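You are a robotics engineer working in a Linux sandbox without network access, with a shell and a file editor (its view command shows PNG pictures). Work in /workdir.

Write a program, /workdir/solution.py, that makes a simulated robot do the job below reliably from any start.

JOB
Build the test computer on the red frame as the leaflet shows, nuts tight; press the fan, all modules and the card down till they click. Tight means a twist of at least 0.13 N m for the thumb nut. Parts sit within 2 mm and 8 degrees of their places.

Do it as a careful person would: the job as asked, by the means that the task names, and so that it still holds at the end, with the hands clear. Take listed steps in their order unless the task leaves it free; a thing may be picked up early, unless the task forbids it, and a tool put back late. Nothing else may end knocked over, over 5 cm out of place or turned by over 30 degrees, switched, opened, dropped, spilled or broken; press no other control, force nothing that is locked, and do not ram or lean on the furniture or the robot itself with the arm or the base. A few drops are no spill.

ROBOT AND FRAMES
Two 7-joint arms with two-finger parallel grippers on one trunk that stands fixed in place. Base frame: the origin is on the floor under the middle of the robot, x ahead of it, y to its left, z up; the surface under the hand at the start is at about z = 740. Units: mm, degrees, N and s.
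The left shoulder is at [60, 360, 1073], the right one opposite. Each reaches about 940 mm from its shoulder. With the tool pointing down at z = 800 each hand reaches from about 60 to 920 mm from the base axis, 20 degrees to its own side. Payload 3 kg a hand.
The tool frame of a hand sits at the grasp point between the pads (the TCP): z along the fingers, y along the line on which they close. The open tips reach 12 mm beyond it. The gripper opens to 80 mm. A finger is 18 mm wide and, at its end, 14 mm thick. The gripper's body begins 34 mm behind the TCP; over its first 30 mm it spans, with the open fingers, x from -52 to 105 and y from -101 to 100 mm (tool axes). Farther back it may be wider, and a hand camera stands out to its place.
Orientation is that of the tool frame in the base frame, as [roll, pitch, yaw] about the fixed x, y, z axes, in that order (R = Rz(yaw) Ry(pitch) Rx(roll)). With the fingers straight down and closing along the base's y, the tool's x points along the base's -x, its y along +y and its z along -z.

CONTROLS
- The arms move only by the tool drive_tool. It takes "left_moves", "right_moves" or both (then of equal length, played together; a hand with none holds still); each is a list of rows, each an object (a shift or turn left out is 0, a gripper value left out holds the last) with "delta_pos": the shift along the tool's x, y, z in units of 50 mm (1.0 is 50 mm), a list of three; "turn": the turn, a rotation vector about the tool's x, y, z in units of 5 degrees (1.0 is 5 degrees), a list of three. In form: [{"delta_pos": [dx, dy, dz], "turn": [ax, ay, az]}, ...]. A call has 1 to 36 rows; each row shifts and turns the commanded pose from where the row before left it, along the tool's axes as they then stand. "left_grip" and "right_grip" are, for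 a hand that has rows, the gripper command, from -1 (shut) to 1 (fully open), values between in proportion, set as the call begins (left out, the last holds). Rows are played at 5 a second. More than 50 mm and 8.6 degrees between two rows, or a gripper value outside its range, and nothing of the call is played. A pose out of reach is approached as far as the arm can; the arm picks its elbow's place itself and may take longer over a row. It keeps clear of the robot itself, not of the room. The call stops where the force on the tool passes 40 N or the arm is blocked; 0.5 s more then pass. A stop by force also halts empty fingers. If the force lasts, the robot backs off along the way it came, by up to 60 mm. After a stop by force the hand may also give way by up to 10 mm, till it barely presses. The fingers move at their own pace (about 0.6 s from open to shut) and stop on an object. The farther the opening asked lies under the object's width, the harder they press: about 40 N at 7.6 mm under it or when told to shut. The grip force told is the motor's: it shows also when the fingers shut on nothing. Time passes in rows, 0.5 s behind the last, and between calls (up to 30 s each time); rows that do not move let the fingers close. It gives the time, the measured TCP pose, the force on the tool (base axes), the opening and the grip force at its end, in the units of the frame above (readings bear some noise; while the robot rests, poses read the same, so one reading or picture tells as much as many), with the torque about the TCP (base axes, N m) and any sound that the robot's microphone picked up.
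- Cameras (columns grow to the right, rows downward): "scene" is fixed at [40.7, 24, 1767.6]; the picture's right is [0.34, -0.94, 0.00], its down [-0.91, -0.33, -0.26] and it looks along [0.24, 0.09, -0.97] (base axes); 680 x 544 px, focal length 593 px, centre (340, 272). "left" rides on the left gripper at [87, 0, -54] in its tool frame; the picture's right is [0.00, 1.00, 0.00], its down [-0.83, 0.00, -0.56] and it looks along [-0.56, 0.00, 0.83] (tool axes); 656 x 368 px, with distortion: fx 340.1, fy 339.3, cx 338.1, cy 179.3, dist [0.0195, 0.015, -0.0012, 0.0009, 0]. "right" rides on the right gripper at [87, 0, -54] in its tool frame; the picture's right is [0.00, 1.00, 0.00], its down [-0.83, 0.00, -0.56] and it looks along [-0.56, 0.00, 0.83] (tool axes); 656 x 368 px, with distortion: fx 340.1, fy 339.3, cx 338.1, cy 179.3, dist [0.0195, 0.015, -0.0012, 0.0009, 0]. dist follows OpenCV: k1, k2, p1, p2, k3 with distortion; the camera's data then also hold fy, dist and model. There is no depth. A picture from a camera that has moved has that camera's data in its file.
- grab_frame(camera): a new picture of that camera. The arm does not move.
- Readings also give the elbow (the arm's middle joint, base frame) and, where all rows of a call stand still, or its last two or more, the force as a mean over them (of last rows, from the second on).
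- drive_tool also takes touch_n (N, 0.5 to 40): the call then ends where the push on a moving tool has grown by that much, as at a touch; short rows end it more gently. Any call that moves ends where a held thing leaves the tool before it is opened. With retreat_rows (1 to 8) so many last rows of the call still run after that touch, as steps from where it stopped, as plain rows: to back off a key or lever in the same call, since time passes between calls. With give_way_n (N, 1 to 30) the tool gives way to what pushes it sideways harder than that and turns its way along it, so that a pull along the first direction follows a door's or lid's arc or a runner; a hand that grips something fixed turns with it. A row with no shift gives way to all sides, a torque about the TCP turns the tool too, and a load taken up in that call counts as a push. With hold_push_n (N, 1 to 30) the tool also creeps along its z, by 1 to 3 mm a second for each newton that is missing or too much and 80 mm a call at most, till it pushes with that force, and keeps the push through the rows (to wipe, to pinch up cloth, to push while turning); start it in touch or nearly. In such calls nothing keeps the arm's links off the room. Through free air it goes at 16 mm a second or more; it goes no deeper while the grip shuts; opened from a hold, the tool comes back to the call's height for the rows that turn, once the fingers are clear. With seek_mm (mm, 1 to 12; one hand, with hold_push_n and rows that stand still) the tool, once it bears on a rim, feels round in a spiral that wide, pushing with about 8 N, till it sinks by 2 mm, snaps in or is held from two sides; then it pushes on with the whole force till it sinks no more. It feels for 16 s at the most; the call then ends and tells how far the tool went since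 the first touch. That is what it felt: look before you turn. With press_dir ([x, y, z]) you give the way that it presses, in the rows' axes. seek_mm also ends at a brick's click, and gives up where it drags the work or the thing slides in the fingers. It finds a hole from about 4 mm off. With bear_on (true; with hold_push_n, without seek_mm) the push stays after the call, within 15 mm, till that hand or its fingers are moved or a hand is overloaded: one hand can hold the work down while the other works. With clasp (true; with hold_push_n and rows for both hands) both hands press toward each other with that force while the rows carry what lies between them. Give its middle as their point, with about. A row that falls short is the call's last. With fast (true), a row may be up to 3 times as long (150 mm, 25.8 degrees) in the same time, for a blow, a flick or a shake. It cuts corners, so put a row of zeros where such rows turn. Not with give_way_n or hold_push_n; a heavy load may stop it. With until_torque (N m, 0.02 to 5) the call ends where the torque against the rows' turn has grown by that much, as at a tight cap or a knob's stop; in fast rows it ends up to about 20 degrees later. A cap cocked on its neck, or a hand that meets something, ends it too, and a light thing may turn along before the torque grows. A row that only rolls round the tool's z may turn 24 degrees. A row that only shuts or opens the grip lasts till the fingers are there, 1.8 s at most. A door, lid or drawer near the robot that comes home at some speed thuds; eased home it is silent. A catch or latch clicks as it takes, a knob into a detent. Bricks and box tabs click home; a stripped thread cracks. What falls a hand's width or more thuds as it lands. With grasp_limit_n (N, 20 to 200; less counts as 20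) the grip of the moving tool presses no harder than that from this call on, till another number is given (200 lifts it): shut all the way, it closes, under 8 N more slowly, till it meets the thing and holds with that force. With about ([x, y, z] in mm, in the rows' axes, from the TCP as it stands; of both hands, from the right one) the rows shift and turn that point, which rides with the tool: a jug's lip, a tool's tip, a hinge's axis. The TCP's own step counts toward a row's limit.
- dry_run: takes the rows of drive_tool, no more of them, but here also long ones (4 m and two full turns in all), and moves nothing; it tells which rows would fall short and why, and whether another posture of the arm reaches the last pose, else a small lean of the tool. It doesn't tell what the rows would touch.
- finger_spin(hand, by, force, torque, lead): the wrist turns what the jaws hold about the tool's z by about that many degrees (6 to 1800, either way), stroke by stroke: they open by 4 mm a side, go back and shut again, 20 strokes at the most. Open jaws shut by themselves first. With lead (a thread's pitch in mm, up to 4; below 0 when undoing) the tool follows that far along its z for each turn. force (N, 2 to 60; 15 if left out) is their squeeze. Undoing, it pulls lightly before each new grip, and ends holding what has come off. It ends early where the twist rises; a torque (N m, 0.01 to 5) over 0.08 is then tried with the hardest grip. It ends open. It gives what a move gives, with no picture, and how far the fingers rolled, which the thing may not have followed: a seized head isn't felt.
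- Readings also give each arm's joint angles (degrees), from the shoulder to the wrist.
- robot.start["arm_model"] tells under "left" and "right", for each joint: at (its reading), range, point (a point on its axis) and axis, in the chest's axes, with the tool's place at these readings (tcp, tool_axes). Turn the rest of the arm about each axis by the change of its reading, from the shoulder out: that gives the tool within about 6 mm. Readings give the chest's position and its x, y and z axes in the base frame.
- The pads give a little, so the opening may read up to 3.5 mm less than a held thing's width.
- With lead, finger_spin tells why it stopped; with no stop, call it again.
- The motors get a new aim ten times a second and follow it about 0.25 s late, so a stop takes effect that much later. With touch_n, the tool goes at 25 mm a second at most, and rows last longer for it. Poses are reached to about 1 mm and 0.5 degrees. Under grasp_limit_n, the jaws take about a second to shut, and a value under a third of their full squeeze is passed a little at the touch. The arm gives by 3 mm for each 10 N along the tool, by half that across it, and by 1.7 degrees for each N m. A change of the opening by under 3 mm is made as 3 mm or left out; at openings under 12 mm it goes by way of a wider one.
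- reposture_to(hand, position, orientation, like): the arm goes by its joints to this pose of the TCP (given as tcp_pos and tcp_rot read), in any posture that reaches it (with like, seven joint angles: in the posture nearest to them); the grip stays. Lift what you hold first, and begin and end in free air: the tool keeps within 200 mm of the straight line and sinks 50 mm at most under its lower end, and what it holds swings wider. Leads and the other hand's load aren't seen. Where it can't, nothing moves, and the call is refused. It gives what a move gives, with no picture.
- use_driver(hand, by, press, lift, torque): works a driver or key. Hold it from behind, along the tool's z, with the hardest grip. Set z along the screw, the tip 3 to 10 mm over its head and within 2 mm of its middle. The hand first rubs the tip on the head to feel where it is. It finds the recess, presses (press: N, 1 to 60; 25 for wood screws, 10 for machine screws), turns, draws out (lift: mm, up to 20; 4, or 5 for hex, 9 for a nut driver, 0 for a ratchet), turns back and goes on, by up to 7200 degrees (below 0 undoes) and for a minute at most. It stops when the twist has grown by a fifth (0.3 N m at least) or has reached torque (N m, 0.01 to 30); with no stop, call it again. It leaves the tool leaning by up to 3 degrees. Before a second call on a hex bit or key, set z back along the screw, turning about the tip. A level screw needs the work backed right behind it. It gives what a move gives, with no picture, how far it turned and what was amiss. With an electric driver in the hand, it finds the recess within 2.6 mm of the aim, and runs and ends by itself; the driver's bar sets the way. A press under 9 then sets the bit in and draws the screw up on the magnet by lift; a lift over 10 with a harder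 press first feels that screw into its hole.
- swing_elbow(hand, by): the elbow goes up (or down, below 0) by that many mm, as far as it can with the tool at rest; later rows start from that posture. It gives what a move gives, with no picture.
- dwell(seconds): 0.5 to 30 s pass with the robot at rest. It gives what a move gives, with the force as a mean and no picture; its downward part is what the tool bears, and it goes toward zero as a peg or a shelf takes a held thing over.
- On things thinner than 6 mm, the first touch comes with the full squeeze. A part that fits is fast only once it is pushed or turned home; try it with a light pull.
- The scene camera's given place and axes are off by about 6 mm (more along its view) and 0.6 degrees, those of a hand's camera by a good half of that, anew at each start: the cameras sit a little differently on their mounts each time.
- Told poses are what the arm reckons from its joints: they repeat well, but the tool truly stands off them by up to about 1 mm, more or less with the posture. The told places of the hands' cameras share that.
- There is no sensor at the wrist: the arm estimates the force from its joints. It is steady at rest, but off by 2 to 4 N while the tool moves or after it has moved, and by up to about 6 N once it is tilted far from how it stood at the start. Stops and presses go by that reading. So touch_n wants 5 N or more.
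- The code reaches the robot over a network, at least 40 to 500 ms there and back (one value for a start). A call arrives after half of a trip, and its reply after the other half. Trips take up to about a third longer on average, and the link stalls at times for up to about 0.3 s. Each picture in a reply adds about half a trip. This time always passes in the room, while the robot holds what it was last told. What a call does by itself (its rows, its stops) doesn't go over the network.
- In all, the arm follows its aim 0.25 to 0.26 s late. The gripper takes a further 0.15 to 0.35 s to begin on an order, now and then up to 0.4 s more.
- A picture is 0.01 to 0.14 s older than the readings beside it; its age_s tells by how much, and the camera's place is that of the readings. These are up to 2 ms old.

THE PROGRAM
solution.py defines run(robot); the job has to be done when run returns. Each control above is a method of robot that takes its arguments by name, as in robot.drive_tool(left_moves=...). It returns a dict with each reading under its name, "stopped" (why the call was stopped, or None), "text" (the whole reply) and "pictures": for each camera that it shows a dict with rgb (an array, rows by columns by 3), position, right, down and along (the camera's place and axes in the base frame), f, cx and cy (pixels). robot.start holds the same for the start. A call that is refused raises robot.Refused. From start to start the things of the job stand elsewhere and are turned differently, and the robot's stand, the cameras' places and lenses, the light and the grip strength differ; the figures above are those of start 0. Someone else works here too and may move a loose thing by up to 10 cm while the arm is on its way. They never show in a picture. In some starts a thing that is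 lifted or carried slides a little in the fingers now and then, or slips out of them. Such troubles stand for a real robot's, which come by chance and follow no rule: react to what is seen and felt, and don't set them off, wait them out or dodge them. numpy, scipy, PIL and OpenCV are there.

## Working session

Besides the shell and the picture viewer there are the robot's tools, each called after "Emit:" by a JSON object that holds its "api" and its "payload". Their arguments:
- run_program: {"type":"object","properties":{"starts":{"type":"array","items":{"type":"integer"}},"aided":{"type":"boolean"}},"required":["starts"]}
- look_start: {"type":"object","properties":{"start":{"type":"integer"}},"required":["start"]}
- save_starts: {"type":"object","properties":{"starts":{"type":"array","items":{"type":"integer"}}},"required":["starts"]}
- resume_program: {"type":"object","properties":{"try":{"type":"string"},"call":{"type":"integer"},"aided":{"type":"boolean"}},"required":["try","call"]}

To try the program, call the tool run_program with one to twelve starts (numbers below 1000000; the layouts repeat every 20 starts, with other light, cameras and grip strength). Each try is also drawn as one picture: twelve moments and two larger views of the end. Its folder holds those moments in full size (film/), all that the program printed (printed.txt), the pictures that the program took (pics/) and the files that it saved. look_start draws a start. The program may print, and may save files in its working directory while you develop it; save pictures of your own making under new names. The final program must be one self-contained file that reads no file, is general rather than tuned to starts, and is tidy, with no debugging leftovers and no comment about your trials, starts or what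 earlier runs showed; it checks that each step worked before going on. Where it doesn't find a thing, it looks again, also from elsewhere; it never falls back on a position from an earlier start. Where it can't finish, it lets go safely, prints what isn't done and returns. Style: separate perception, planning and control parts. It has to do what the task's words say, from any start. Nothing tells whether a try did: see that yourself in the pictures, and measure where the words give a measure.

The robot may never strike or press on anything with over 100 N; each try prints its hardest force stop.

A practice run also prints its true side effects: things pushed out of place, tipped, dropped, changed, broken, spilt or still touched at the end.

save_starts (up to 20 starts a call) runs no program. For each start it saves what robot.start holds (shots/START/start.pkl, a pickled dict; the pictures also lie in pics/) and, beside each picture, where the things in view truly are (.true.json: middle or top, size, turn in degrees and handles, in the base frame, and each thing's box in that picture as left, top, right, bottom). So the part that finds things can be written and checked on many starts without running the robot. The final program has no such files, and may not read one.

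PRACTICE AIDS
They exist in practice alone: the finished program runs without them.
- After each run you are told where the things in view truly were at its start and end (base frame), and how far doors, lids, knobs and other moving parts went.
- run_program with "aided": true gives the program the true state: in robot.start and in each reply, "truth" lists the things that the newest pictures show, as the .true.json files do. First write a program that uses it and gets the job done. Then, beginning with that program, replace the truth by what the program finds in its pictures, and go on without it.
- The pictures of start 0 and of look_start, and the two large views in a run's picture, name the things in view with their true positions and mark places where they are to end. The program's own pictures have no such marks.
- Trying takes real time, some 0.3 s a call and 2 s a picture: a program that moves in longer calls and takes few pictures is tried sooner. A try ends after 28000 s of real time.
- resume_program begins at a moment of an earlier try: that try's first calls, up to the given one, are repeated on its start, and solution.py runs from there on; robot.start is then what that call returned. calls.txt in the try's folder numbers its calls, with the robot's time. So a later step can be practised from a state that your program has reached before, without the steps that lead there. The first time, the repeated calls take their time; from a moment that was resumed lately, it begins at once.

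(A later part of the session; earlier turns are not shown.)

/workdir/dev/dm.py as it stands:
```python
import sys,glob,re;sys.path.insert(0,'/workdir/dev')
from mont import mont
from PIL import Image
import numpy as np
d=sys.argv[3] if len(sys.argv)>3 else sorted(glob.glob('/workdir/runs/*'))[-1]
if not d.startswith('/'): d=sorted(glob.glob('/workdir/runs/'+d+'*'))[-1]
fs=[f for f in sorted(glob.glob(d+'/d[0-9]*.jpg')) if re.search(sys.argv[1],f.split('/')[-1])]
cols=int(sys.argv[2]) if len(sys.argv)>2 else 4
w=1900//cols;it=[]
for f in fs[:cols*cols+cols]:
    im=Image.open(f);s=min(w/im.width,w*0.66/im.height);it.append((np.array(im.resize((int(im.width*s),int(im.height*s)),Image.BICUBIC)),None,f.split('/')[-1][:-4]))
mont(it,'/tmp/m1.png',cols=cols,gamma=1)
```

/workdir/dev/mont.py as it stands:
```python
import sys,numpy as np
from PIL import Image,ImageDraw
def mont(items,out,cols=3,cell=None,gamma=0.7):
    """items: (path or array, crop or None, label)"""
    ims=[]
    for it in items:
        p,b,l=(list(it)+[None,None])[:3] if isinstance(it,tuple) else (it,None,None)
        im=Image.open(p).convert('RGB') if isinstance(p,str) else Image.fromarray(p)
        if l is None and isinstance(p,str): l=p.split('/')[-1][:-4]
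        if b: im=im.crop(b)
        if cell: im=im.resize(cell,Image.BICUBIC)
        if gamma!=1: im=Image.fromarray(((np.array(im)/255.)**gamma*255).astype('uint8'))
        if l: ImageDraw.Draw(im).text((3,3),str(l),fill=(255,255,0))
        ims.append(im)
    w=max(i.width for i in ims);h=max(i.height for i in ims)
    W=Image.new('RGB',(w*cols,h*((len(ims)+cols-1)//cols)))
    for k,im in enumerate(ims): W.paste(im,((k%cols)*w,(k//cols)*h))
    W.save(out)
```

```bash
cd /workdir; for s in 26 39 20; do echo "== $s"; cut -c1-230 runs/021_start$s/log.txt | tail -n 38; done
```

```text
== 26
 129  263   TROUBLE Lost the spacer is not where it was seen
 135  273   stock - [] + spacer(603,-49 t0 s21) n 18
 135  273   take spacer [603.1 -49.9 788.2] t0 left cost 1.2 lean 0 open 25  
 138  282   reloc spacer 0.29 [  8.9   4.7  -2.6 -83.3  37.7  39.5] t89 TRUE[ -9.   -4.7 -21.6] t0 y33.0
 138  282   TROUBLE Lost the spacer is not where it was seen
 144  292   stock - [] + spacer(602,-50 t0 s12) n 18
 144  292   take spacer [602.9 -50.1 783.8] t0 left cost 1.1 lean 0 open 25  
 147  301   reloc spacer 0.15 [12.7 -0.8 -0.5 -1.8  0.2 -0. ] t1 TRUE[-12.6   0.9 -19.3] t0 y33.0
 147  301   TROUBLE Lost the spacer is not where it was seen
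 153  314   stock - [] + spacer(602,-50 t0 s8) n 18
 153  314   take spacer [602.9 -50.3 787.8] t0 left cost 1.1 lean 0 open 25  
 156  321   reloc spacer 0.23 [  7.6   2.3  -4.1 -64.1  62.8  29.8] t89 TRUE[ -7.5  -2.  -19.7] t0 y33.0
 156  321   TROUBLE Lost the spacer is not where it was seen
 162  333   stock - [] + spacer(603,-50 t0 s4) n 18
 162  333   take spacer [603.1 -50.2 783.8] t0 left cost 1.1 lean 0 open 25  
 165  341   reloc spacer 0.19 [ 4.7  7.8 -0.1 -0.2 -0.3 -0. ] t0 TRUE[ -4.8  -7.6 -19.7] t0 y33.0
 165  341   TROUBLE Lost the spacer is not where it was seen
 171  352   stock - [] + spacer(602,-50 t0 s2) n 18
 171  352   take spacer [602.9 -50.4 788.1] t0 left cost 1.1 lean 0 open 25  
 174  358   reloc spacer 0.19 [ -0.3   4.2  -4.7 -84.5  30.6  26.6] t89 TRUE[  0.4  -3.9 -19.5] t0 y33.0
 174  358   TROUBLE Lost the spacer is not where it was seen
 180  369   stock - [] + spacer(603,-50 t1 s1) n 18
 180  369   take spacer [603.1 -50.2 787.6] t1 left cost 1.1 lean 1 open 25  
 183  379   reloc spacer 0.16 [  3.2   0.4  -4.1   0.5  92.2 -48.2] t89 TRUE[ -3.3  -0.2 -19.5] t0 y33.0
 183  379   TROUBLE Lost the spacer is not where it was seen
 189  392   stock - [] + spacer(603,-50 t1 s1) n 18
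 189  392   take spacer [603.1 -50.2 787.6] t1 left cost 1.2 lean 1 open 25  
 192  399   reloc spacer 0.28 [  6.3   0.7  -4.2  64.   74.9 -78.3] t89 TRUE[ -6.4  -0.5 -19.4] t0 y33.0
 192  399   TROUBLE Lost the spacer is not where it was seen
 198  409   stock - [] + spacer(602,-50 t0 s0) n 18
 198  409   take spacer [602.8 -50.4 787.5] t0 right cost 1.1 lean 0 open 25  
 202  420   reloc spacer 0.15 [  -0.7   -3.7   -4.7   33.6  105.8 -105.1] t89 TRUE[  0.9   4.1 -18.8] t0 y33.0
 202  420   TROUBLE Lost the spacer is not where it was seen
 208  430   stock - [] + spacer(706,209 t89 s37) n 18
 208  430   take spacer [706.4 209.1 745.6] t89 left cost 20.6 lean 44 open 25 rest 
 210  439   ! reposture_to ['stopped (left hand): the force on the tool passed its limit at 40 N (the readings are from after the stop); the commanded pose is ']
 210  439   TROUBLE Trouble the left arm was stopped in its swing
 211  442  END real 491
== 39
  85  194   base frame 0.78 [-0.   0.1 -0.2  0. ] total [0.1 0.4 0.2 0. ]
  87  200   push 14 left 0.4 drift [0.5 0.5] F [ 2.6 -1.3  1.3] gap 10.5
  91  204   base frame 0.77 [-0.1 -0.3 -0.1  0.1] total [0.  0.2 0.1 0.1]
  91  204   sits True 0.85 [-0.2 -0.3  0.5] t0.4 TRUE[0.3 0.9 0.4] t0 y-121.0
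  91  204  === step 3 spacer real 278
  91  204   take spacer [726.4 214.4 745.4] t89 left cost 20.5 lean 0 open 25 rest 
  95  218   ! drive_tool ['stopped in row 3 (left hand): the force on the tool passed its limit at 40 N (the readings are from after the stop); the commanded']
  95  218   TROUBLE Trouble the left hand was stopped on its way
  95  218   take spacer [726.4 214.4 745.4] t89 left cost 19.8 lean 0 open 25 rest 
  99  228   reloc spacer 0.23 [ 11.3  -4.    0.   -0.    0.  -84.6] t89 TRUE[-182.8 -154.4   18.6] t0 y-32.0
  99  228   TROUBLE Lost the spacer is not where it was seen
 105  237   stock - [] + spacer(709,85 t89 s36) n 17
 105  237   take spacer [709.8  85.5 745.5] t89 left cost 19.5 lean 44 open 25 rest 
 109  251   reloc spacer 0.03 [-0.4  4.  -0.  -0.   0.   4.9] t90 TRUE[-154.4  -33.5   18.5] t0 y-32.0
 109  251   TROUBLE Lost the spacer is not where it was seen
 116  266   stock - [] + spacer(721,-58 t89 s32) n 17
 116  266   TROUBLE Lost no spacer is in sight and within reach
 120  278   stock - [] +  n 17
 120  278   TROUBLE Lost no spacer is in sight and within reach
 124  289   stock - [] +  n 17
 124  289   TROUBLE Lost no spacer is in sight and within reach
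 128  299   stock - [] +  n 17
 128  299   TROUBLE Lost no spacer is in sight and within reach
 132  309   stock - [] +  n 17
 132  309   TROUBLE Lost no spacer is in sight and within reach
 136  319   stock - [] +  n 17
 136  319   TROUBLE Lost no spacer is in sight and within reach
 140  330   stock - [] +  n 17
 140  330   TROUBLE Lost no spacer is in sight and within reach
 144  340   stock - [] +  n 17
 144  340   TROUBLE Lost no spacer is in sight and within reach
 148  351   stock - [] +  n 17
 148  351   TROUBLE Lost no spacer is in sight and within reach
 152  361   stock - [] +  n 17
 152  361   TROUBLE Lost no spacer is in sight and within reach
 156  372   stock - [] +  n 17
 156  372   TROUBLE Lost no spacer is in sight and within reach
 157  382  END real 487
== 20
 168  298   TROUBLE Trouble the right arm found no way
 168  298   take spacer [220.  426.8 746.1] t0 right cost 13.1 lean 7 open 25  
 169  298   REFUSED reposture_to it found no way there; nothing moved
 171  307   REFUSED reposture_to it found no way there; nothing moved
 173  308   REFUSED reposture_to it found no way there; nothing moved
 176  311   REFUSED reposture_to it found no way there; nothing moved
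 176  311   TROUBLE Trouble the right arm found no way
 176  311   take spacer [220.  426.8 746.1] t0 right cost 7.1 lean 7 open 25  
 177  311   REFUSED reposture_to it found no way there; nothing moved
 179  315   REFUSED reposture_to it found no way there; nothing moved
 181  316   REFUSED reposture_to it found no way there; nothing moved
 184  319   REFUSED reposture_to it found no way there; nothing moved
 184  319   TROUBLE Trouble the right arm found no way
 184  319   take spacer [220.  426.8 746.1] t0 right cost 10.1 lean 7 open 25  
 185  319   REFUSED reposture_to it found no way there; nothing moved
 187  323   REFUSED reposture_to it found no way there; nothing moved
 189  324   REFUSED reposture_to it found no way there; nothing moved
 192  327   REFUSED reposture_to it found no way there; nothing moved
 192  327   TROUBLE Trouble the right arm found no way
 192  327   take spacer [220.  426.8 746.1] t0 right cost 13.1 lean 7 open 25  
 193  327   REFUSED reposture_to it found no way there; nothing moved
 195  338   REFUSED reposture_to it found no way there; nothing moved
 197  340   REFUSED reposture_to it found no way there; nothing moved
 200  342   REFUSED reposture_to it found no way there; nothing moved
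 200  342   TROUBLE Trouble the right arm found no way
 200  342   take spacer [220.  426.8 746.1] t0 right cost 13.9 lean 37 open 25 rest 
 201  342   REFUSED reposture_to it found no way there; nothing moved
 203  353   REFUSED reposture_to it found no way there; nothing moved
 205  354   REFUSED reposture_to it found no way there; nothing moved
 208  357   REFUSED reposture_to it found no way there; nothing moved
 208  357   TROUBLE Trouble the right arm found no way
 208  357   take spacer [220.  426.8 746.1] t0 right cost 14.4 lean 29 open 25 rest 
 209  357   REFUSED reposture_to it found no way there; nothing moved
 211  368   REFUSED reposture_to it found no way there; nothing moved
 213  370   REFUSED reposture_to it found no way there; nothing moved
 216  372   REFUSED reposture_to it found no way there; nothing moved
 216  372   TROUBLE Trouble the right arm found no way
 217  377  END real 456
```

```bash
cd /workdir && for s in 26 39 20; do echo "== $s"; grep -v -E "^ *[0-9]+ +[0-9]+ +(held|base|closed)" runs/021_start$s/log.txt | cut -c1-330 | head -n $([ $s = 26 ] && echo 42 || echo 28); done
```

```text
== 26
  11   18  calib 0.76 0.83 [-0.5  1.4  1.5  0.6  0.2  0.1] [524.9  28.5 757.2] -90.10 5
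  20   34  calib 0.73 0.84 [ 3.   2.  -0.4 -0.1 -0.1 -0.3] [525.9  27.6 757.6] -90.03 4
  20   34  stock - [] + board(548,252 t0 s74) drive(564,-282 t0 s76) module(560,-180 t0 s94) module(560,-226 t0 s90) card(468,-311 t90 s58) module(373,-237 t1 s56) sink(354,84 t0 s59) fan(637,-346 t14 s69) processor(390,310 t1 s60) cell(515,-325 t0 s78) nut(352,-135 t0 s79) nut(322,-293 t89 s76) nut(380,168 t0 s68) nut(323,-48 t
  20   34  === step 0 spacer real 88
  20   34   take spacer [421.8 152.9 753.6] t0 left cost 1.5 lean 0 open 25  
  24   73   reloc spacer 0.62 [ 1.   0.7 -0.   0.   0.   0. ] t0 TRUE[-0.9 -0.6  0.4] t0 y45.0
  26   76   reloc spacer 0.56 [ 0.  0. -0.  0.  0.  0.] t0 TRUE[-0.9 -0.6  0.4] t0 y45.0
  38   97   push 14 left -0.1 drift [0.1 0. ] F [-2.7 -0.3  1.5] gap 11.0
  42  102   sits True 0.81 [ 0.2 -0.4  1.2] t0.2 TRUE[ 0.8 -0.1  0.4] t0 y34.0
  42  102  === step 1 spacer real 154
  42  102   take spacer [ 401.2 -111.5  753.6] t0 left cost 1.2 lean 0 open 25  
  46  110   reloc spacer 0.78 [ 0.1  0.9 -0.   0.   0.   0. ] t0 TRUE[-0.4 -0.4  0.4] t0 y40.0
  48  113   reloc spacer 0.55 [ 0.1  0.  -0.   0.   0.   0. ] t0 TRUE[-0.4 -0.4  0.4] t0 y40.0
  59  132   push 14 left -0.5 drift [0.6 0. ] F [-4.   3.5 10.6] gap 11.0
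  63  137   sits True 0.81 [-0.4 -0.   0.5] t0.3 TRUE[-0.9  0.2  0.3] t0 y33.0
  63  137  === step 2 spacer real 191
  63  137   take spacer [321.2 216.7 745.6] t0 right cost 1.6 lean 0 open 25  
  68  150   reloc spacer 0.74 [ 0.7 -1.1  0.   0.   0.   0. ] t0 TRUE[0.1 0.5 0.4] t0 y-70.0
  70  154   reloc spacer 0.65 [-0.  0. -0.  0.  0.  0.] t0 TRUE[0.1 0.5 0.4] t0 y-70.0
  80  171   push 14 left 0.6 drift [0.6 0.7] F [-2.7 -2.9  9.7] gap 10.4
  84  176   sits True 0.77 [0.  0.1 0.6] t0.5 TRUE[-1.3  1.  -0.3] t0 y-67.0
  84  176  === step 3 spacer real 235
  84  176   take spacer [448.8 383.9 745.6] t0 left cost 1.4 lean 0 open 25  
  89  186   reloc spacer 0.65 [ 1.1 -0.4 -0.   0.   0.   0. ] t0 TRUE[ 0.2 -0.5  0.4] t0 y-5.0
  91  190   reloc spacer 0.27 [ 0.1 -0.1 -0.   0.   0.   0. ] t0 TRUE[ 0.  -0.4  0.4] t0 y-5.0
  91  190   TROUBLE Lost the spacer is not where it was seen
  97  199   stock - [] + spacer(698,267 t89 s40) n 18
  97  199   take spacer [698.9 267.5 745.6] t89 left cost 19.4 lean 0 open 25 rest 
 100  208   reloc spacer 0.28 [-0.6  1.1  0.  -0.   0.  14.7] t89 TRUE[ -93.3 -162.6   18.4] t0 y34.0
 100  208   TROUBLE Lost the spacer is not where it was seen
 106  217   stock - [] + spacer(605,112 t0 s57) n 18
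 106  217   take spacer [605.9 112.8 776.1] t0 left cost 0.4 lean 0 open 25  
 108  222   reloc spacer 0.35 [-3.5  1.1 -1.3 -3.3 -0.3 -0. ] t3 TRUE[  2.6  -7.8 -10.8] t0 y34.0
 110  225   reloc spacer 0.17 [ 0.3  0.5  1.3  3.3  0.3 -0. ] t0 TRUE[  2.3  -8.3 -12. ] t0 y34.0
 110  225   TROUBLE Lost the spacer is not where it was seen
 116  235   stock - [] + spacer(602,-42 t0 s55) n 18
 116  235   take spacer [602.7 -42.8 775.8] t0 left cost 1.1 lean 0 open 25  
 118  240   reloc spacer 0.34 [-2.2  0.5 -1.1 -2.7 -0.6 -0. ] t2 TRUE[  2.5  -7.6 -10.7] t0 y33.0
 120  244   reloc spacer 0.17 [ 0.1 -0.6 -0.5 -2.1 -0.6 -0. ] t4 TRUE[  2.4  -7.  -10.2] t0 y33.0
 120  244   TROUBLE Lost the spacer is not where it was seen
 126  254   stock - [] + spacer(603,-49 t0 s38) n 18
 126  254   take spacer [603.2 -49.9 783.8] t0 left cost 1.1 lean 0 open 25  
== 39
  11   18  calib 0.77 0.84 [-3.   3.4 -3.5 -0.  -0.1  0.5] [474.1 -22.3 756.5] -90.06 5
  20   34  calib 0.73 0.81 [ 2.4 -1.9 -4.9  0.1  0.4  0. ] [475.8 -23.  757.5] -90.03 4
  20   34  stock - [] + board(497,201 t0 s75) drive(513,-332 t0 s75) module(509,-230 t0 s94) module(509,-276 t0 s93) card(285,-416 t80 s66) module(321,-288 t4 s49) sink(315,184 t3 s58) processor(339,259 t5 s80) cell(465,-375 t0 s72) nut(269,52 t0 s66) nut(320,81 t0 s63) nut(351,-13 t0 s51) nut(316,-10 t0 s47) spacer(408,-224 t0 
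  20   34  === step 0 spacer real 96
  20   34   take spacer [272.4 -20.8 745.5] t0 right cost 0.9 lean 0 open 25  
  23   68   reloc spacer 0.70 [ 3.  -0.8  0.   0.   0.  -0. ] t0 TRUE[-0.4  0.6  0.5] t0 y-126.0
  23   68   take spacer [395.3 311.4 745.5] t0 left cost 2.2 lean 0 open 25  
  28   88   reloc spacer 0.66 [ 0.8  0.9 -0.   0.   0.   0. ] t0 TRUE[ 0.9 -1.3  0.5] t0 y-15.0
  30   92   reloc spacer 0.60 [ 0.1  0.1 -0.   0.   0.   0. ] t0 TRUE[ 0.8 -1.3  0.5] t0 y-15.0
  42  114   push 14 left -0.2 drift [ 0.2 -0.1] F [-5.6  3.  13.3] gap 10.4
  46  119   sits True 0.82 [0.4 0.3 0.9] t0.5 TRUE[ 1.8 -0.1  0.5] t0 y-32.0
  46  119  === step 1 spacer real 180
  46  119   take spacer [ 408.9 -224.8  753.5] t0 right cost 1.5 lean 0 open 25  
  51  132   reloc spacer 0.81 [ 0.1  0.3 -0.   0.   0.   0. ] t0 TRUE[-0.   0.5  0.5] t0 y170.0
  53  136   reloc spacer 0.75 [-0. -0.  0.  0.  0.  0.] t0 TRUE[-0.   0.5  0.5] t0 y170.0
  68  162   push 14 left 0.3 drift [-0.2  0.5] F [-0.1  0.5 11.8] gap 10.8
  72  167   sits True 0.82 [-0.2 -0.2  0.3] t0.1 TRUE[0.2 0.7 0.2] t0 y156.0
  72  167  === step 2 spacer real 232
  72  167   take spacer [275.4 -21.6 745.5] t0 right cost 5.3 lean 14 open 25  
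  76  179   reloc spacer 0.73 [-0.2 -0.1  0.   0.   0.   0. ] t0 TRUE[-0.2  0.6  0.5] t0 y-126.0
  78  182   reloc spacer 0.72 [ 0.   0.1 -0.   0.   0.   0. ] t0 TRUE[-0.3  0.6  0.5] t0 y-126.0
  87  200   push 14 left 0.4 drift [0.5 0.5] F [ 2.6 -1.3  1.3] gap 10.5
  91  204   sits True 0.85 [-0.2 -0.3  0.5] t0.4 TRUE[0.3 0.9 0.4] t0 y-121.0
  91  204  === step 3 spacer real 278
  91  204   take spacer [726.4 214.4 745.4] t89 left cost 20.5 lean 0 open 25 rest 
  95  218   ! drive_tool ['stopped in row 3 (left hand): the force on the tool passed its limit at 40 N (the readings are from after the stop); the commanded']
  95  218   TROUBLE Trouble the left hand was stopped on its way
  95  218   take spacer [726.4 214.4 745.4] t89 left cost 19.8 lean 0 open 25 rest 
== 20
  11   20  calib 0.72 0.81 [ 3.6 -0.6 -0.9  0.   0.1  0.1] [424.8 178.4 756.8] -90.15 5
  20   37  calib 0.74 0.81 [ 4.4  2.3  0.3 -0.  -0.1 -0.4] [426.  177.9 758.1] -90.08 4
  20   37  stock - [] + board(442,468 t5 s73) drive(464,-131 t0 s75) module(460,-29 t0 s94) module(459,-75 t0 s86) card(366,-140 t88 s54) module(273,-88 t1 s59) sink(280,353 t0 s65) fan(350,-207 t13 s79) processor(290,459 t0 s62) cell(415,-174 t0 s76) nut(242,474 t0 s83) nut(225,-4 t0 s78) nut(304,78 t0 s74) nut(241,-154 t0 s72)
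  20   37  === step 0 spacer real 72
  20   37   take spacer [276.  191.  754.1] t0 right cost 1.9 lean 0 open 25  
  23   68   reloc spacer 0.66 [ 0.6 -1.1 -0.   0.   0.   0. ] t0 TRUE[ 0.3  0.1 -0.1] t0 y-158.0
  25   71   reloc spacer 0.61 [ 0.1 -0.  -0.   0.   0.   0. ] t0 TRUE[ 0.3  0.1 -0.1] t0 y-158.0
  39   96   push 14 left 0.1 drift [-0.1  1. ] F [-1.5 -0.2  8.6] gap 10.6
  43  101   sits True 0.80 [ 0.3 -0.   0.6] t0.4 TRUE[-0.4  1.1 -0.3] t0 y-157.0
  43  101  === step 1 spacer real 140
  43  101   take spacer [331.1   3.1 754.1] t0 right cost 0.9 lean 0 open 25  
  47  109   reloc spacer 0.63 [-0.1 -0.4 -0.   0.   0.   0. ] t0 TRUE[-0.   0.3 -0.1] t0 y88.0
  49  113   reloc spacer 0.57 [-0.2  0.1  0.   0.   0.   0. ] t0 TRUE[ 0.1  0.2 -0.1] t0 y88.0
  62  137   push 14 left -0.2 drift [0.2 0.7] F [-1.   0.   0.7] gap 10.3
  66  142   sits True 0.82 [ 0.4 -0.2  0.3] t0.1 TRUE[ 0.8  0.6 -0.2] t0 y101.0
  66  142  === step 2 spacer real 188
  66  142   take spacer [220.  426.8 746.1] t0 right cost 6.7 lean 14 open 25  
  68  153   REFUSED reposture_to it found no way there; nothing moved
  70  156   REFUSED reposture_to it found no way there; nothing moved
  72  159   REFUSED reposture_to it found no way there; nothing moved
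  75  163   REFUSED reposture_to it found no way there; nothing moved
  75  163   TROUBLE Trouble the right arm found no way
  75  163   take spacer [220.  426.8 746.1] t0 right cost 6.7 lean 14 open 25  
  76  163   REFUSED reposture_to it found no way there; nothing moved
  78  168   REFUSED reposture_to it found no way there; nothing moved
  80  169   REFUSED reposture_to it found no way there; nothing moved
  83  172   REFUSED reposture_to it found no way there; nothing moved
  83  172   TROUBLE Trouble the right arm found no way
```

```bash
cd /workdir && sed -n '/=== step 4/,$p' runs/021_start37/log.txt | cut -c1-170 | head -n 130
```

```text
 180  299  === step 4 board real 434
 184  306   base frame 0.79 [-1.2 -1.5 -0.8  0.1] total [ 0.3 -1.7 -0.9 -0.3]
 186  308   base frame 0.68 [-0.4 -0.4  0.3  0.1] total [-0.1 -2.1 -0.5 -0.2]
 186  308   take board [449.6 301.9 769.7] t0 left cost 0.2 lean 0 open 55  
 188  311   reloc board 0.64 [-0.4 -0.8 -0.3  0.3  0.3 -0. ] t0 TRUE[-0.2  2.   0.6] t0 y-90.0
 190  315   reloc board 0.54 [ 0.  -0.   0.   0.   0.1 -0. ] t0 TRUE[-0.3  2.1  0.6] t0 y-90.0
 193  320   closed gap 41.8 [-0.2  0.1 -0.3] F [-0.7 -0.9 -1.5]
 198  328   held 0.53 [-1.1 -0.1 -0.1 -0.2 -0.3  0.2] [-9.8  9.9 13.1]
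 200  331   held 0.55 [ 0.1  0.1 -0.1  0.   0.   0. ] [-9.8 10.  13. ]
 202  334   push 14 left 8.4 drift [-0.1  0. ] F [-0.9  0.9  0.7] gap 41.8
 207  340   push 14 left 8.2 drift [-0.5 -1. ] F [-0.7 -0.9 -2.1] gap 41.8
 211  345   push 14 left 8.0 drift [0.7 0.5] F [-1.  -0.8 -1.5] gap 41.8
 213  346   held 0.56 [-0.1  0.1 -0.4  0.  -0.3 -0.1] [-9.8 10.1 12.6]
 217  352   push 14 left 8.5 drift [-0.2 -0.9] F [-0.5  0.  -3.5] gap 41.8
 220  356   push 14 left 8.2 drift [ 0.  -0.4] F [-1.8 -1.   0.2] gap 41.8
 227  364   push 14 left 8.0 drift [0.1 1. ] F [-0.4  0.4 -2.7] gap 41.8
 230  367   held 0.55 [-0.   0.  -0.1  0.   0.  -0. ] [-9.9 10.1 12.5]
 233  371   push 14 left 8.4 drift [ 0.2 -0.3] F [ 0.1  0.3 -2. ] gap 41.8
 236  375   push 14 left 8.5 drift [-0.4 -0.7] F [-0.8  2.1 -0.2] gap 41.8
 242  382   push 14 left 8.5 drift [-0.4 -0.4] F [-0.3  0.8 -2.2] gap 41.8
 245  384   held 0.55 [-0.1 -0.  -0.1  0.1 -0.5 -0.1] [-9.9 10.1 12.4]
 248  389   push 14 left 8.5 drift [-0.2 -0.1] F [ 0.  -0.3 -1.4] gap 41.8
 252  394   push 14 left 8.4 drift [0.6 0. ] F [-0.5  0.1 -3.9] gap 41.8
 255  398   push 14 left 8.5 drift [ 0.3 -0.1] F [-1.1 -0.6 -2.9] gap 41.8
 257  399   held 0.55 [-0.   0.   0.  -0.  -0.1 -0. ] [-10.   10.1  12.5]
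 259  402   push 14 left 8.4 drift [0.3 0.2] F [-0.1  0.  -2.2] gap 41.8
 263  408   push 14 left 8.7 drift [ 0.3 -0.3] F [-1.6 -0.5 -1.1] gap 41.8
 267  413   push 14 left 8.5 drift [ 0.8 -1. ] F [-0.8  0.2 -1. ] gap 41.8
 269  415   TROUBLE Trouble the board does not go in
 271  416   held 0.53 [-0.1 -0.1  0.1  0.  -0.1 -0. ] [-10.1  10.   12.6]
 273  419   held 0.55 [ 0.1  0.1 -0.1  0.   0.   0. ] [-10.   10.1  12.5]
 278  426   push 14 left 8.2 drift [ 0.5 -0.2] F [-2.9 -0.8  0.2] gap 41.8
 281  429   push 14 left 8.7 drift [ 0.6 -0.3] F [-0.3 -0.4 -3.2] gap 41.8
 284  433   push 14 left 8.6 drift [ 0.2 -0.4] F [-0.9 -0.6 -0.5] gap 41.8
 286  435   held 0.55 [-0.   0.  -0.   0.  -0.1  0. ] [-10.1  10.1  12.4]
 289  439   push 14 left 8.6 drift [-0.6 -0.2] F [-0.9  0.  -1.5] gap 41.8
 292  443   push 14 left 8.6 drift [ 0.  -0.2] F [-0.3  0.3 -3.7] gap 41.8
 298  450   push 14 left 8.4 drift [0.2 0.6] F [ 0.5  0.2 -1. ] gap 41.8
 300  451   held 0.55 [-0.1  0.   0.  -0.  -0.1 -0.1] [-10.1  10.1  12.5]
 303  456   push 14 left 8.7 drift [0.1 0. ] F [-1.2  0.9  0.1] gap 41.8
 308  462   ! drive_tool ['stopped in row 4 (left hand): the force on the tool passed its limit at 40 N (the readings are from after the stop); the commanded']
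 308  462   push 14 left 8.7 drift [-0.6  0.1] F [ 0.1 -0.4 -2.4] gap 41.8
 312  467   push 14 left 8.4 drift [-0.2  0.1] F [ 0.9 -0.9 -3.6] gap 41.8
 314  468   held 0.56 [-0.1 -0.   0.   0.  -0.1 -0. ] [-10.2  10.1  12.5]
 320  476   push 14 left 8.5 drift [-0.6  1. ] F [-0.3 -0.2 -2.4] gap 41.8
 324  481   push 14 left 9.0 drift [-0.2  0.2] F [-0.9  0.3 -2.4] gap 41.8
 328  486   push 14 left 8.6 drift [-0.2  0.3] F [-1.5  0.8 -1. ] gap 41.8
 330  487   held 0.56 [-0.1 -0.  -0.1 -0.  -0.3 -0. ] [-10.2  10.1  12.4]
 332  490   push 14 left 8.6 drift [ 0.1 -0.1] F [-1.  -0.8 -0.7] gap 41.8
 337  496   push 14 left 8.5 drift [ 0.2 -0.6] F [-1.2  0.1  0. ] gap 41.8
 340  500   ! drive_tool ['stopped in row 4 (left hand): the force on the tool passed its limit at 40 N (the readings are from after the stop); the commanded']
 340  500   push 14 left 8.9 drift [0.5 0.3] F [-0.5  0.6 -3.1] gap 41.8
 342  502   TROUBLE Trouble the board does not go in
 344  503   held 0.54 [-0.1 -0.1  0.1  0.1 -0.2 -0. ] [-10.3  10.   12.5]
 346  506   held 0.56 [ 0.   0.1 -0.1  0.   0.1  0.1] [-10.3  10.1  12.5]
 349  511   push 14 left 8.5 drift [-0.2  0.2] F [-1.   0.7 -1.2] gap 41.8
 353  516   push 14 left 8.6 drift [0.3 0.1] F [ 0.7 -0.8 -0.7] gap 41.8
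 357  521   push 14 left 8.4 drift [0.2 0. ] F [ 0.6  0.  -3.1] gap 41.8
 359  522   held 0.56 [-0.1  0.  -0.   0.  -0.1  0. ] [-10.3  10.1  12.5]
 362  526   push 14 left 8.6 drift [ 0.4 -0.1] F [ 0.6  0.4 -1.9] gap 41.8
 368  534   push 14 left 8.4 drift [ 0.1 -0.4] F [-0.2  0.9 -0.6] gap 41.8
 375  543   push 14 left 0.5 drift [-0.1  0.8] F [-1.8 -0.2 -2.5] gap 41.8
 379  547   base frame 0.60 [ 0.2 -0.4  0.1 -0.2] total [ 0.1 -2.5 -0.4 -0.4]
 379  547   sits True 0.62 [-0.1 -0.2 -0. ] t0.3 TRUE[-0.2  1.6  0.8] t0 y-90.0
 379  547  === step 5 thumb nut real 808
 379  547   take nut [264.2  83.6 755.4] t0 left cost 0.2 lean 0 open 33  
 383  557   reloc nut 0.84 [-1.9  2.1  0.   0.   0.   0. ] t0 TRUE[-0.3 -0.7 -0.4] t0 y-151.0
 385  561   reloc nut 0.75 [-0.   0.1  0.   0.   0.   0. ] t0 TRUE[-0.2 -0.8 -0.4] t0 y-151.0
 387  564   closed gap 18.5 [ 0.3 -0.2 -0.1] F [-1.  -0.9 -0.1]
 390  568   held 0.73 [-0.4  0.1 -0.1  0.   0.1  0. ] [-0.2  0.1  9.9]
 390  568   base board 0.63 [-0.7  1.9 -0.2  0.1] total [-0.7 -0.7 -0.6 -0.3]
 392  571   held 0.79 [-0.  -0.   0.   0.  -0.1 -0. ] [-0.2  0.1  9.9]
 392  571   base board 0.49 [-0.2  0.2  0.1  0. ] total [-0.9 -0.5 -0.5 -0.3]
 394  575   push 14 left 4.1 drift [-0.4  0.2] F [-1.4  0.5 -0.3] gap 17.8
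 398  579   base board 0.65 [ 0.1  0.1 -0.1 -0.1] total [-0.8 -0.4 -0.6 -0.4]
 398  579   sits False 0.74 [0.3 0.7 3.8] t0.1 TRUE[ 1.2 -0.1  4.3] t0 y-127.0
 402  584   base board 0.63 [1.  0.2 0.2 0.1] total [ 0.3 -0.3 -0.3 -0.3]
 402  584   sits False 0.76 [0.  0.6 3.7] t0.2 TRUE[ 0.2 -0.4  4.3] t0 y-127.0
 406  590   base board 0.64 [ 0.8 -0.8  0.4 -0.1] total [ 1.1 -1.1  0.1 -0.4]
 406  590   sits False 0.61 [0.5 0.1 3. ] t0.5 TRUE[-0.8  0.5  4.3] t0 y-127.0
 406  590  === step 6 thumb nut real 856
 406  590   take nut [ 561.1 -155.7  747.3] t0 right cost 1.0 lean 0 open 33  
 411  601   reloc nut 0.81 [-0.6 -0.2 -0.   0.   0.   0. ] t0 TRUE[-0.5 -0.1 -0.3] t0 y178.0
 413  606   reloc nut 0.76 [ 0.  -0.1 -0.   0.   0.   0. ] t0 TRUE[-0.5  0.  -0.3] t0 y178.0
 415  608   closed gap 18.9 [ 0.1  0.2 -0.4] F [-0.8 -0.2  0.9]
 420  615   held 0.68 [-0.2 -0.1  0.  -0.   0.2 -0. ] [-0.  -0.1  9.6]
 420  615   base board 0.69 [-1.3 -0.1 -0.1  0.3] total [-0.2 -1.2  0.  -0.1]
 422  618   held 0.67 [ 0.2 -0.  -0.1  0.   0.1  0. ] [ 0.2 -0.1  9.5]
 422  618   base board 0.59 [ 0.1  0.1 -0.2 -0. ] total [-0.1 -1.2 -0.2 -0.2]
 426  625   push 14 left 4.5 drift [0.1 0.1] F [0.6 0.3 1.8] gap 18.9
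 430  629   base board 0.74 [ 0.1  0.  -0.2 -0. ] total [-0.  -1.1 -0.4 -0.2]
 430  629   sits False 0.65 [ 0.3 -0.3  3.5] t0.3 TRUE[-0.9  0.2  4.4] t0 y146.0
 434  634   base board 0.64 [-0.3  0.3  0.2 -0. ] total [-0.3 -0.8 -0.1 -0.2]
 434  634   sits False 0.82 [-0.3  0.   4.3] t0.0 TRUE[-0.6 -0.   4.4] t0 y146.0
 438  639   base board 0.64 [ 0.5  0.7  0.6 -0. ] total [ 0.1 -0.   0.5 -0.2]
 438  639   sits False 0.50 [-0.   0.7  3.2] t0.7 TRUE[-1.  -0.7  4.1] t0 y146.0
 438  639  === step 7 thumb nut real 913
 438  639   take nut [223.6  -7.9 747.3] t0 right cost 0.4 lean 0 open 33  
 442  647   reloc nut 0.82 [-0.  -0.8 -0.   0.   0.   0. ] t0 TRUE[-0.6 -0.2 -0.3] t0 y-118.0
 444  651   reloc nut 0.76 [-0.  -0.2 -0.   0.   0.   0. ] t0 TRUE[-0.5 -0.1 -0.3] t0 y-118.0
 447  655   closed gap 18.5 [ 0.5  0.  -0.1] F [-0.6  0.   0.8]
 452  662   held 0.73 [ 0.2 -0.1 -0.1  0.  -0.4 -0. ] [ 0.6 -0.1  9.8]
 452  662   base board 0.68 [ 0.5 -0.4 -0.4  0. ] total [ 0.7 -0.4  0.1 -0.2]
 454  665   held 0.77 [ 0.1 -0.  -0.1  0.1 -0.2 -0. ] [ 0.7 -0.1  9.7]
 454  665   base board 0.49 [-0.1  0.   0.1  0. ] total [ 0.6 -0.4  0.2 -0.1]
 458  672   push 14 left 3.7 drift [0.1 0. ] F [ 0.5 -0.8  0.5] gap 17.8
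 462  676   base board 0.67 [-0.2  0.  -0.1  0.1] total [ 0.4 -0.4  0.1 -0.1]
 462  676   sits False 0.69 [0.4 0.5 3.8] t0.5 TRUE[0.4 0.3 3.8] t0 y-111.0
 466  681   base board 0.58 [-0.4 -0.1 -0.4 -0.2] total [ 0.1 -0.5 -0.3 -0.3]
 466  681   sits False 0.80 [0.3 0.3 3.6] t0.1 TRUE[0.4 0.2 4.1] t0 y-111.0
 470  687   base board 0.51 [ 0.5  0.9 -0.2  0. ] total [ 0.6  0.4 -0.5 -0.3]
 470  687   sits False 0.60 [0.3 0.7 3.4] t0.2 TRUE[-0.1 -0.7  4.2] t0 y-111.0
 470  687  === step 8 thumb nut real 979
 470  687   take nut [ 320.7 -124.9  755.3] t0 right cost 0.1 lean 0 open 33  
 474  694   reloc nut 0.79 [-1.4  0.1  0.   0.   0.  -0. ] t0 TRUE[-0.2 -0.2 -0.3] t0 y-23.0
 476  698   reloc nut 0.73 [-0.  0.  0.  0.  0.  0.] t0 TRUE[-0.2 -0.2 -0.3] t0 y-23.0
 478  701   closed gap 18.9 [ 0.1  0.2 -0. ] F [ 0.2 -0.1  0.5]
 481  704   held 0.73 [ 0.2 -0.1 -0.2 -0.1  0.3  0. ] [ 0.3 -0.1  9.7]
 481  704   base board 0.67 [-0.9 -0.9  1.   0.2] total [-0.3 -0.5  0.5 -0.1]
 483  708   held 0.74 [ 0.1 -0.  -0.1  0.  -0.4 -0. ] [ 0.4 -0.1  9.6]
 483  708   base board 0.58 [ 0.  -0.1 -0.  -0. ] total [-0.2 -0.6  0.5 -0.2]
 489  718   push 14 left 4.4 drift [ 0.  -0.1] F [-0.1 -1.2  1.2] gap 18.9
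 493  722   base board 0.66 [ 0.3 -0.1 -0.   0.1] total [ 0.1 -0.7  0.5 -0.1]
 493  722   sits False 0.68 [0.4 0.2 3.5] t0.1 TRUE[-0.   0.6  4. ] t0 y-38.0
 497  728   base board 0.69 [ 0.   0.2  0.1 -0.1] total [ 0.1 -0.5  0.6 -0.2]
 497  728   sits False 0.84 [-0.   0.4  3.2] t0.2 TRUE[0.1 0.2 3.9] t0 y-38.0
 501  733   base board 0.67 [ 0.3  0.6 -0.2  0.2] total [0.4 0.1 0.4 0. ]
 501  733   sits False 0.51 [0.  0.7 3.6] t0.6 TRUE[-0.5 -0.   4. ] t0 y-38.0
 501  733  === step 9 processor real 1039
 501  733   take processor [291.6 360.5 756.8] t0 right cost 2.9 lean 0 open 51  
```

```bash
cd /workdir && sed -n '/=== step 9/,$p' runs/021_start37/log.txt | cut -c1-170 | head -n 45; grep -n "^ *\(20\|21\|22\|23\|24\) " runs/021_start26/calls.txt | cut -c1-200; dev/py dev/dm.py 'd0(18[46]|198|200|379|39[028])' 3 021_start37
```

```text
 501  733  === step 9 processor real 1039
 501  733   take processor [291.6 360.5 756.8] t0 right cost 2.9 lean 0 open 51  
 503  736   REFUSED reposture_to it found no way there; nothing moved
 505  738   REFUSED reposture_to it found no way there; nothing moved
 507  740   REFUSED reposture_to it found no way there; nothing moved
 510  742   REFUSED reposture_to it found no way there; nothing moved
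 510  742   TROUBLE Trouble the right arm found no way
 510  742   take processor [291.6 360.5 756.8] t0 right cost 3.3 lean 0 open 51  
 511  742   REFUSED reposture_to it found no way there; nothing moved
 513  744   REFUSED reposture_to it found no way there; nothing moved
 515  745   REFUSED reposture_to it found no way there; nothing moved
 518  747   REFUSED reposture_to it found no way there; nothing moved
 518  747   TROUBLE Trouble the right arm found no way
 518  747   take processor [291.6 360.5 756.8] t0 right cost 5.9 lean 0 open 51  
 519  747   REFUSED reposture_to it found no way there; nothing moved
 521  749   REFUSED reposture_to it found no way there; nothing moved
 523  750   REFUSED reposture_to it found no way there; nothing moved
 526  752   REFUSED reposture_to it found no way there; nothing moved
 526  752   TROUBLE Trouble the right arm found no way
 526  752   take processor [291.6 360.5 756.8] t0 right cost 6.3 lean 0 open 51  
 527  752   REFUSED reposture_to it found no way there; nothing moved
 529  754   REFUSED reposture_to it found no way there; nothing moved
 531  755   REFUSED reposture_to it found no way there; nothing moved
 534  757   REFUSED reposture_to it found no way there; nothing moved
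 534  757   TROUBLE Trouble the right arm found no way
 534  757   take processor [291.6 360.5 756.8] t0 right cost 8.9 lean 0 open 51  
 535  757   REFUSED reposture_to it found no way there; nothing moved
 537  759   REFUSED reposture_to it found no way there; nothing moved
 539  760   REFUSED reposture_to it found no way there; nothing moved
 542  762   REFUSED reposture_to it found no way there; nothing moved
 542  762   TROUBLE Trouble the right arm found no way
 542  762   take processor [291.6 360.5 756.8] t0 right cost 9.0 lean 23 open 51  
 545  769   reloc processor 0.66 [-0.9  1.1 -0.2  2.7  0.3 -0.3] t3 TRUE[ 0.3 -0.4  0.4] t0 y-85.0
 547  772   reloc processor 0.42 [-0.  -0.  -0.2  0.3  0.5  0.1] t3 TRUE[ 0.3 -0.4  0.6] t0 y-85.0
 551  778   closed gap 36.1 [-0.2  0.1  0.1] F [ 0.9 -0.4 -0.3]
 554  781   REFUSED reposture_to it found no way there; nothing moved
 558  791   held 0.63 [ -2.1  -0.1   1.4  -0.  -13.1   0. ] [-3.7 -0.1 15. ]
 558  791   base board 0.70 [-0.7 -0.6 -1.1 -0.2] total [-0.3 -0.5 -0.7 -0.2]
 560  796   held 0.63 [-0.3 -0.1  0.1 -0.   0.5  0. ] [-4.  -0.2 15. ]
 560  796   base board 0.54 [-0.1 -0.1  0.2  0. ] total [-0.3 -0.6 -0.5 -0.2]
 562  801   push 14 left -1.3 drift [ 0.4 -0.2] F [ 1.  -0.8  1.2] gap 36.1
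 566  805   base board 0.64 [-0.7  0.9  0.2 -0.1] total [-1.   0.3 -0.4 -0.2]
 566  805   sits False 0.80 [ 0.3 -0.3 -2. ] t0.6 TRUE[ 0.9 -0.4  0.1] t0 y-90.0
 570  812   base board 0.66 [ 0.3 -0.3 -0.  -0. ] total [-0.7 -0.  -0.4 -0.2]
 570  812   sits True 0.87 [ 0.3  0.1 -1.8] t0.6 TRUE[ 0.7 -0.   0.1] t0 y-90.0
20:20 34.5 s grab_frame
21:21 67.6 s reposture_to
22:22 71.3 s reposture_to
23:23 72.7 s drive_tool
24:24 73.0 s grab_frame
```

View /tmp/m1.png

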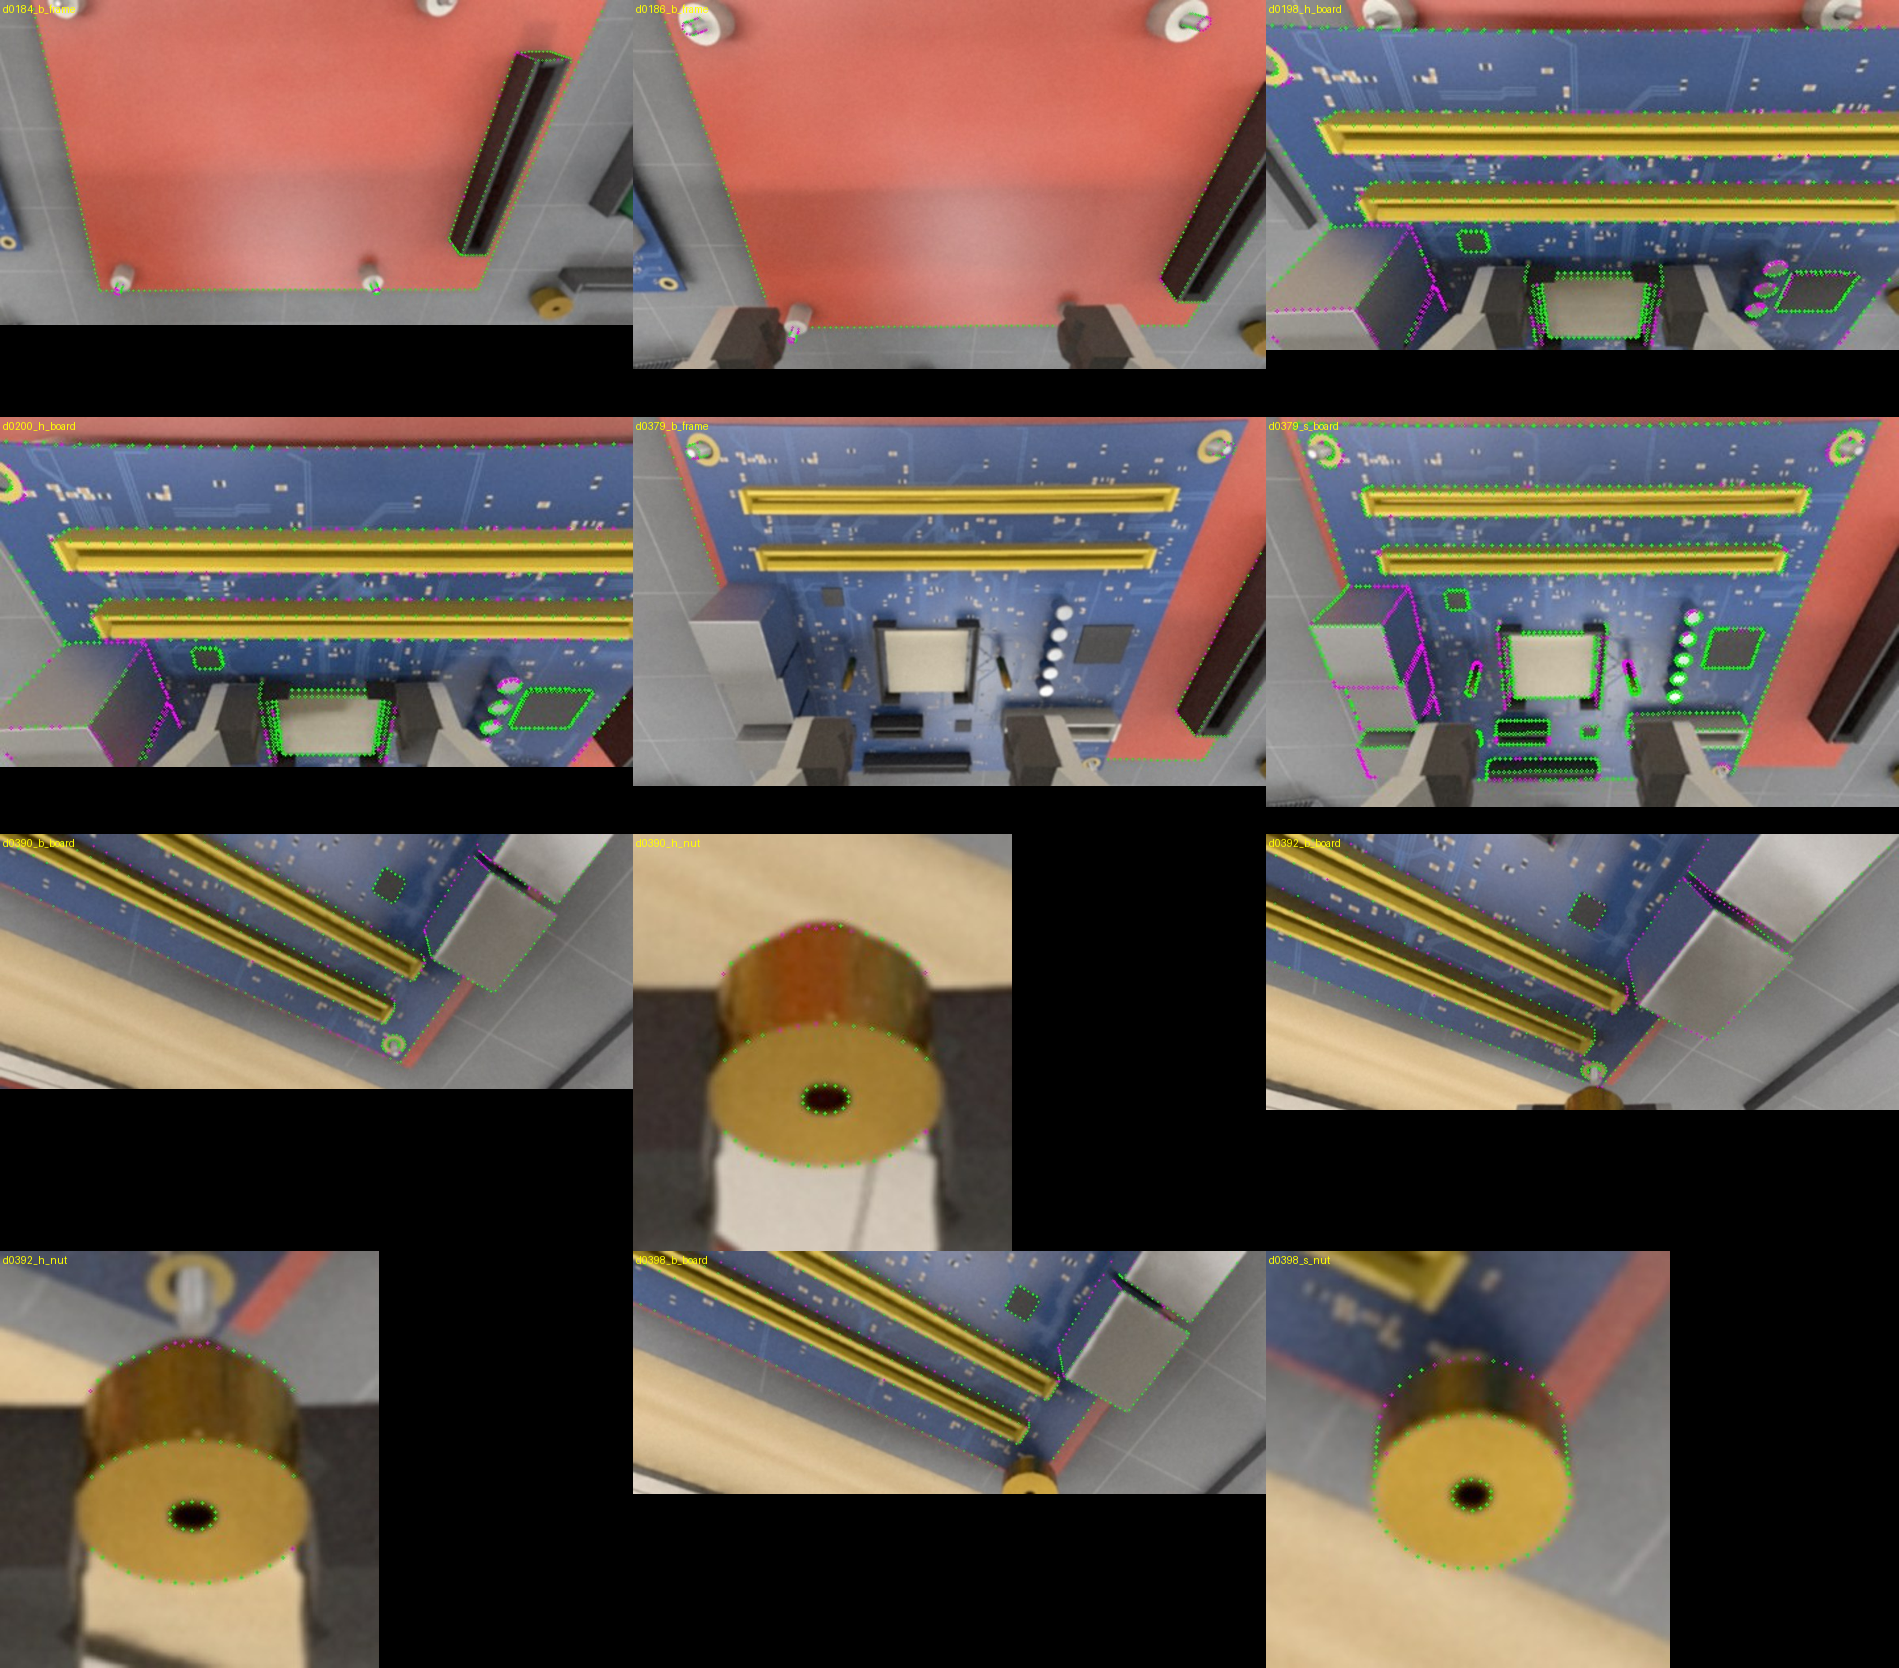

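```bash
cd /workdir && sed -n '/=== step 10/,$p' runs/021_start37/log.txt | cut -c1-170 | head -n 24
```

```text
 570  812  === step 10 clock cell real 1138
 570  812   take cell [ 415.2 -274.   759.1] t0 left cost 4.4 lean 30 open 16  
 575  826   reloc cell 0.44 [-5.3  0.5 -0.3  0.4 -1.  -0.4] t1 TRUE[ 4.3 -0.4 -0.8] t2 y0.0
 577  828   reloc cell 0.24 [-6.6 -2.7 -0.5 -0.7 -1.4  1.2] t2 TRUE[11.1  2.1 -0.4] t2 y0.0
 577  828   TROUBLE Lost the clock cell is not where it was seen
 583  840   stock - [] + fan(273,-314 t9 s74) cell(416,-273 t0 s50) n 18
 583  840   take cell [ 416.4 -273.2  758.1] t0 left cost 4.9 lean 29 open 16  
 587  851   reloc cell 0.72 [-0.4 -2.5 -0.   0.6 -0.1 -0.2] t0 TRUE[-2.   1.8 -0.1] t2 y0.0
 589  854   reloc cell 0.59 [-0.1 -0.3 -0.  -0.7  0.  -0.6] t0 TRUE[-1.9  2.  -0.1] t2 y0.0
 593  859   closed gap 16.2 [-12.2   0.1  21.6] F [-0.2 -1.2 -0.4]
 593  859   TROUBLE Lost the fingers missed the clock cell
 599  869   stock - [] +  n 18
 599  869   take cell [ 416.5 -276.6  758.2] t0 left cost 8.7 lean 29 open 16  
 603  880   reloc cell 0.39 [-4.2  2.4 -0.2 -0.6 -0.8 -0.7] t0 TRUE[ 2.8  0.1 -0. ] t6 y0.0
 605  882   reloc cell 0.21 [-5.2  0.1 -0.2  0.3 -1.  -0.9] t1 TRUE[8.1 0.  0.2] t6 y0.0
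 605  882   TROUBLE Lost the clock cell is not where it was seen
 611  893   stock - [] + cell(416,-273 t0 s28) n 18
 611  893   take cell [ 416.2 -273.5  758.2] t0 left cost 8.1 lean 30 open 16  
 615  903   reloc cell 0.69 [ 0.2 -2.2  0.   0.5  0.   0.4] t0 TRUE[-1.5  1.7 -0.3] t6 y0.0
 617  906   reloc cell 0.63 [-0.1 -0.3  0.   0.  -0.  -0.7] t0 TRUE[-1.3  2.  -0.3] t6 y0.0
 621  912   closed gap 16.2 [-12.7  -0.2  21.6] F [-0.3  0.8 -0.2]
 621  912   TROUBLE Lost the fingers missed the clock cell
 627  923   stock - [] +  n 18
 627  923   take cell [ 416.4 -276.4  758.5] t0 left cost 11.5 lean 29 open 16  
```

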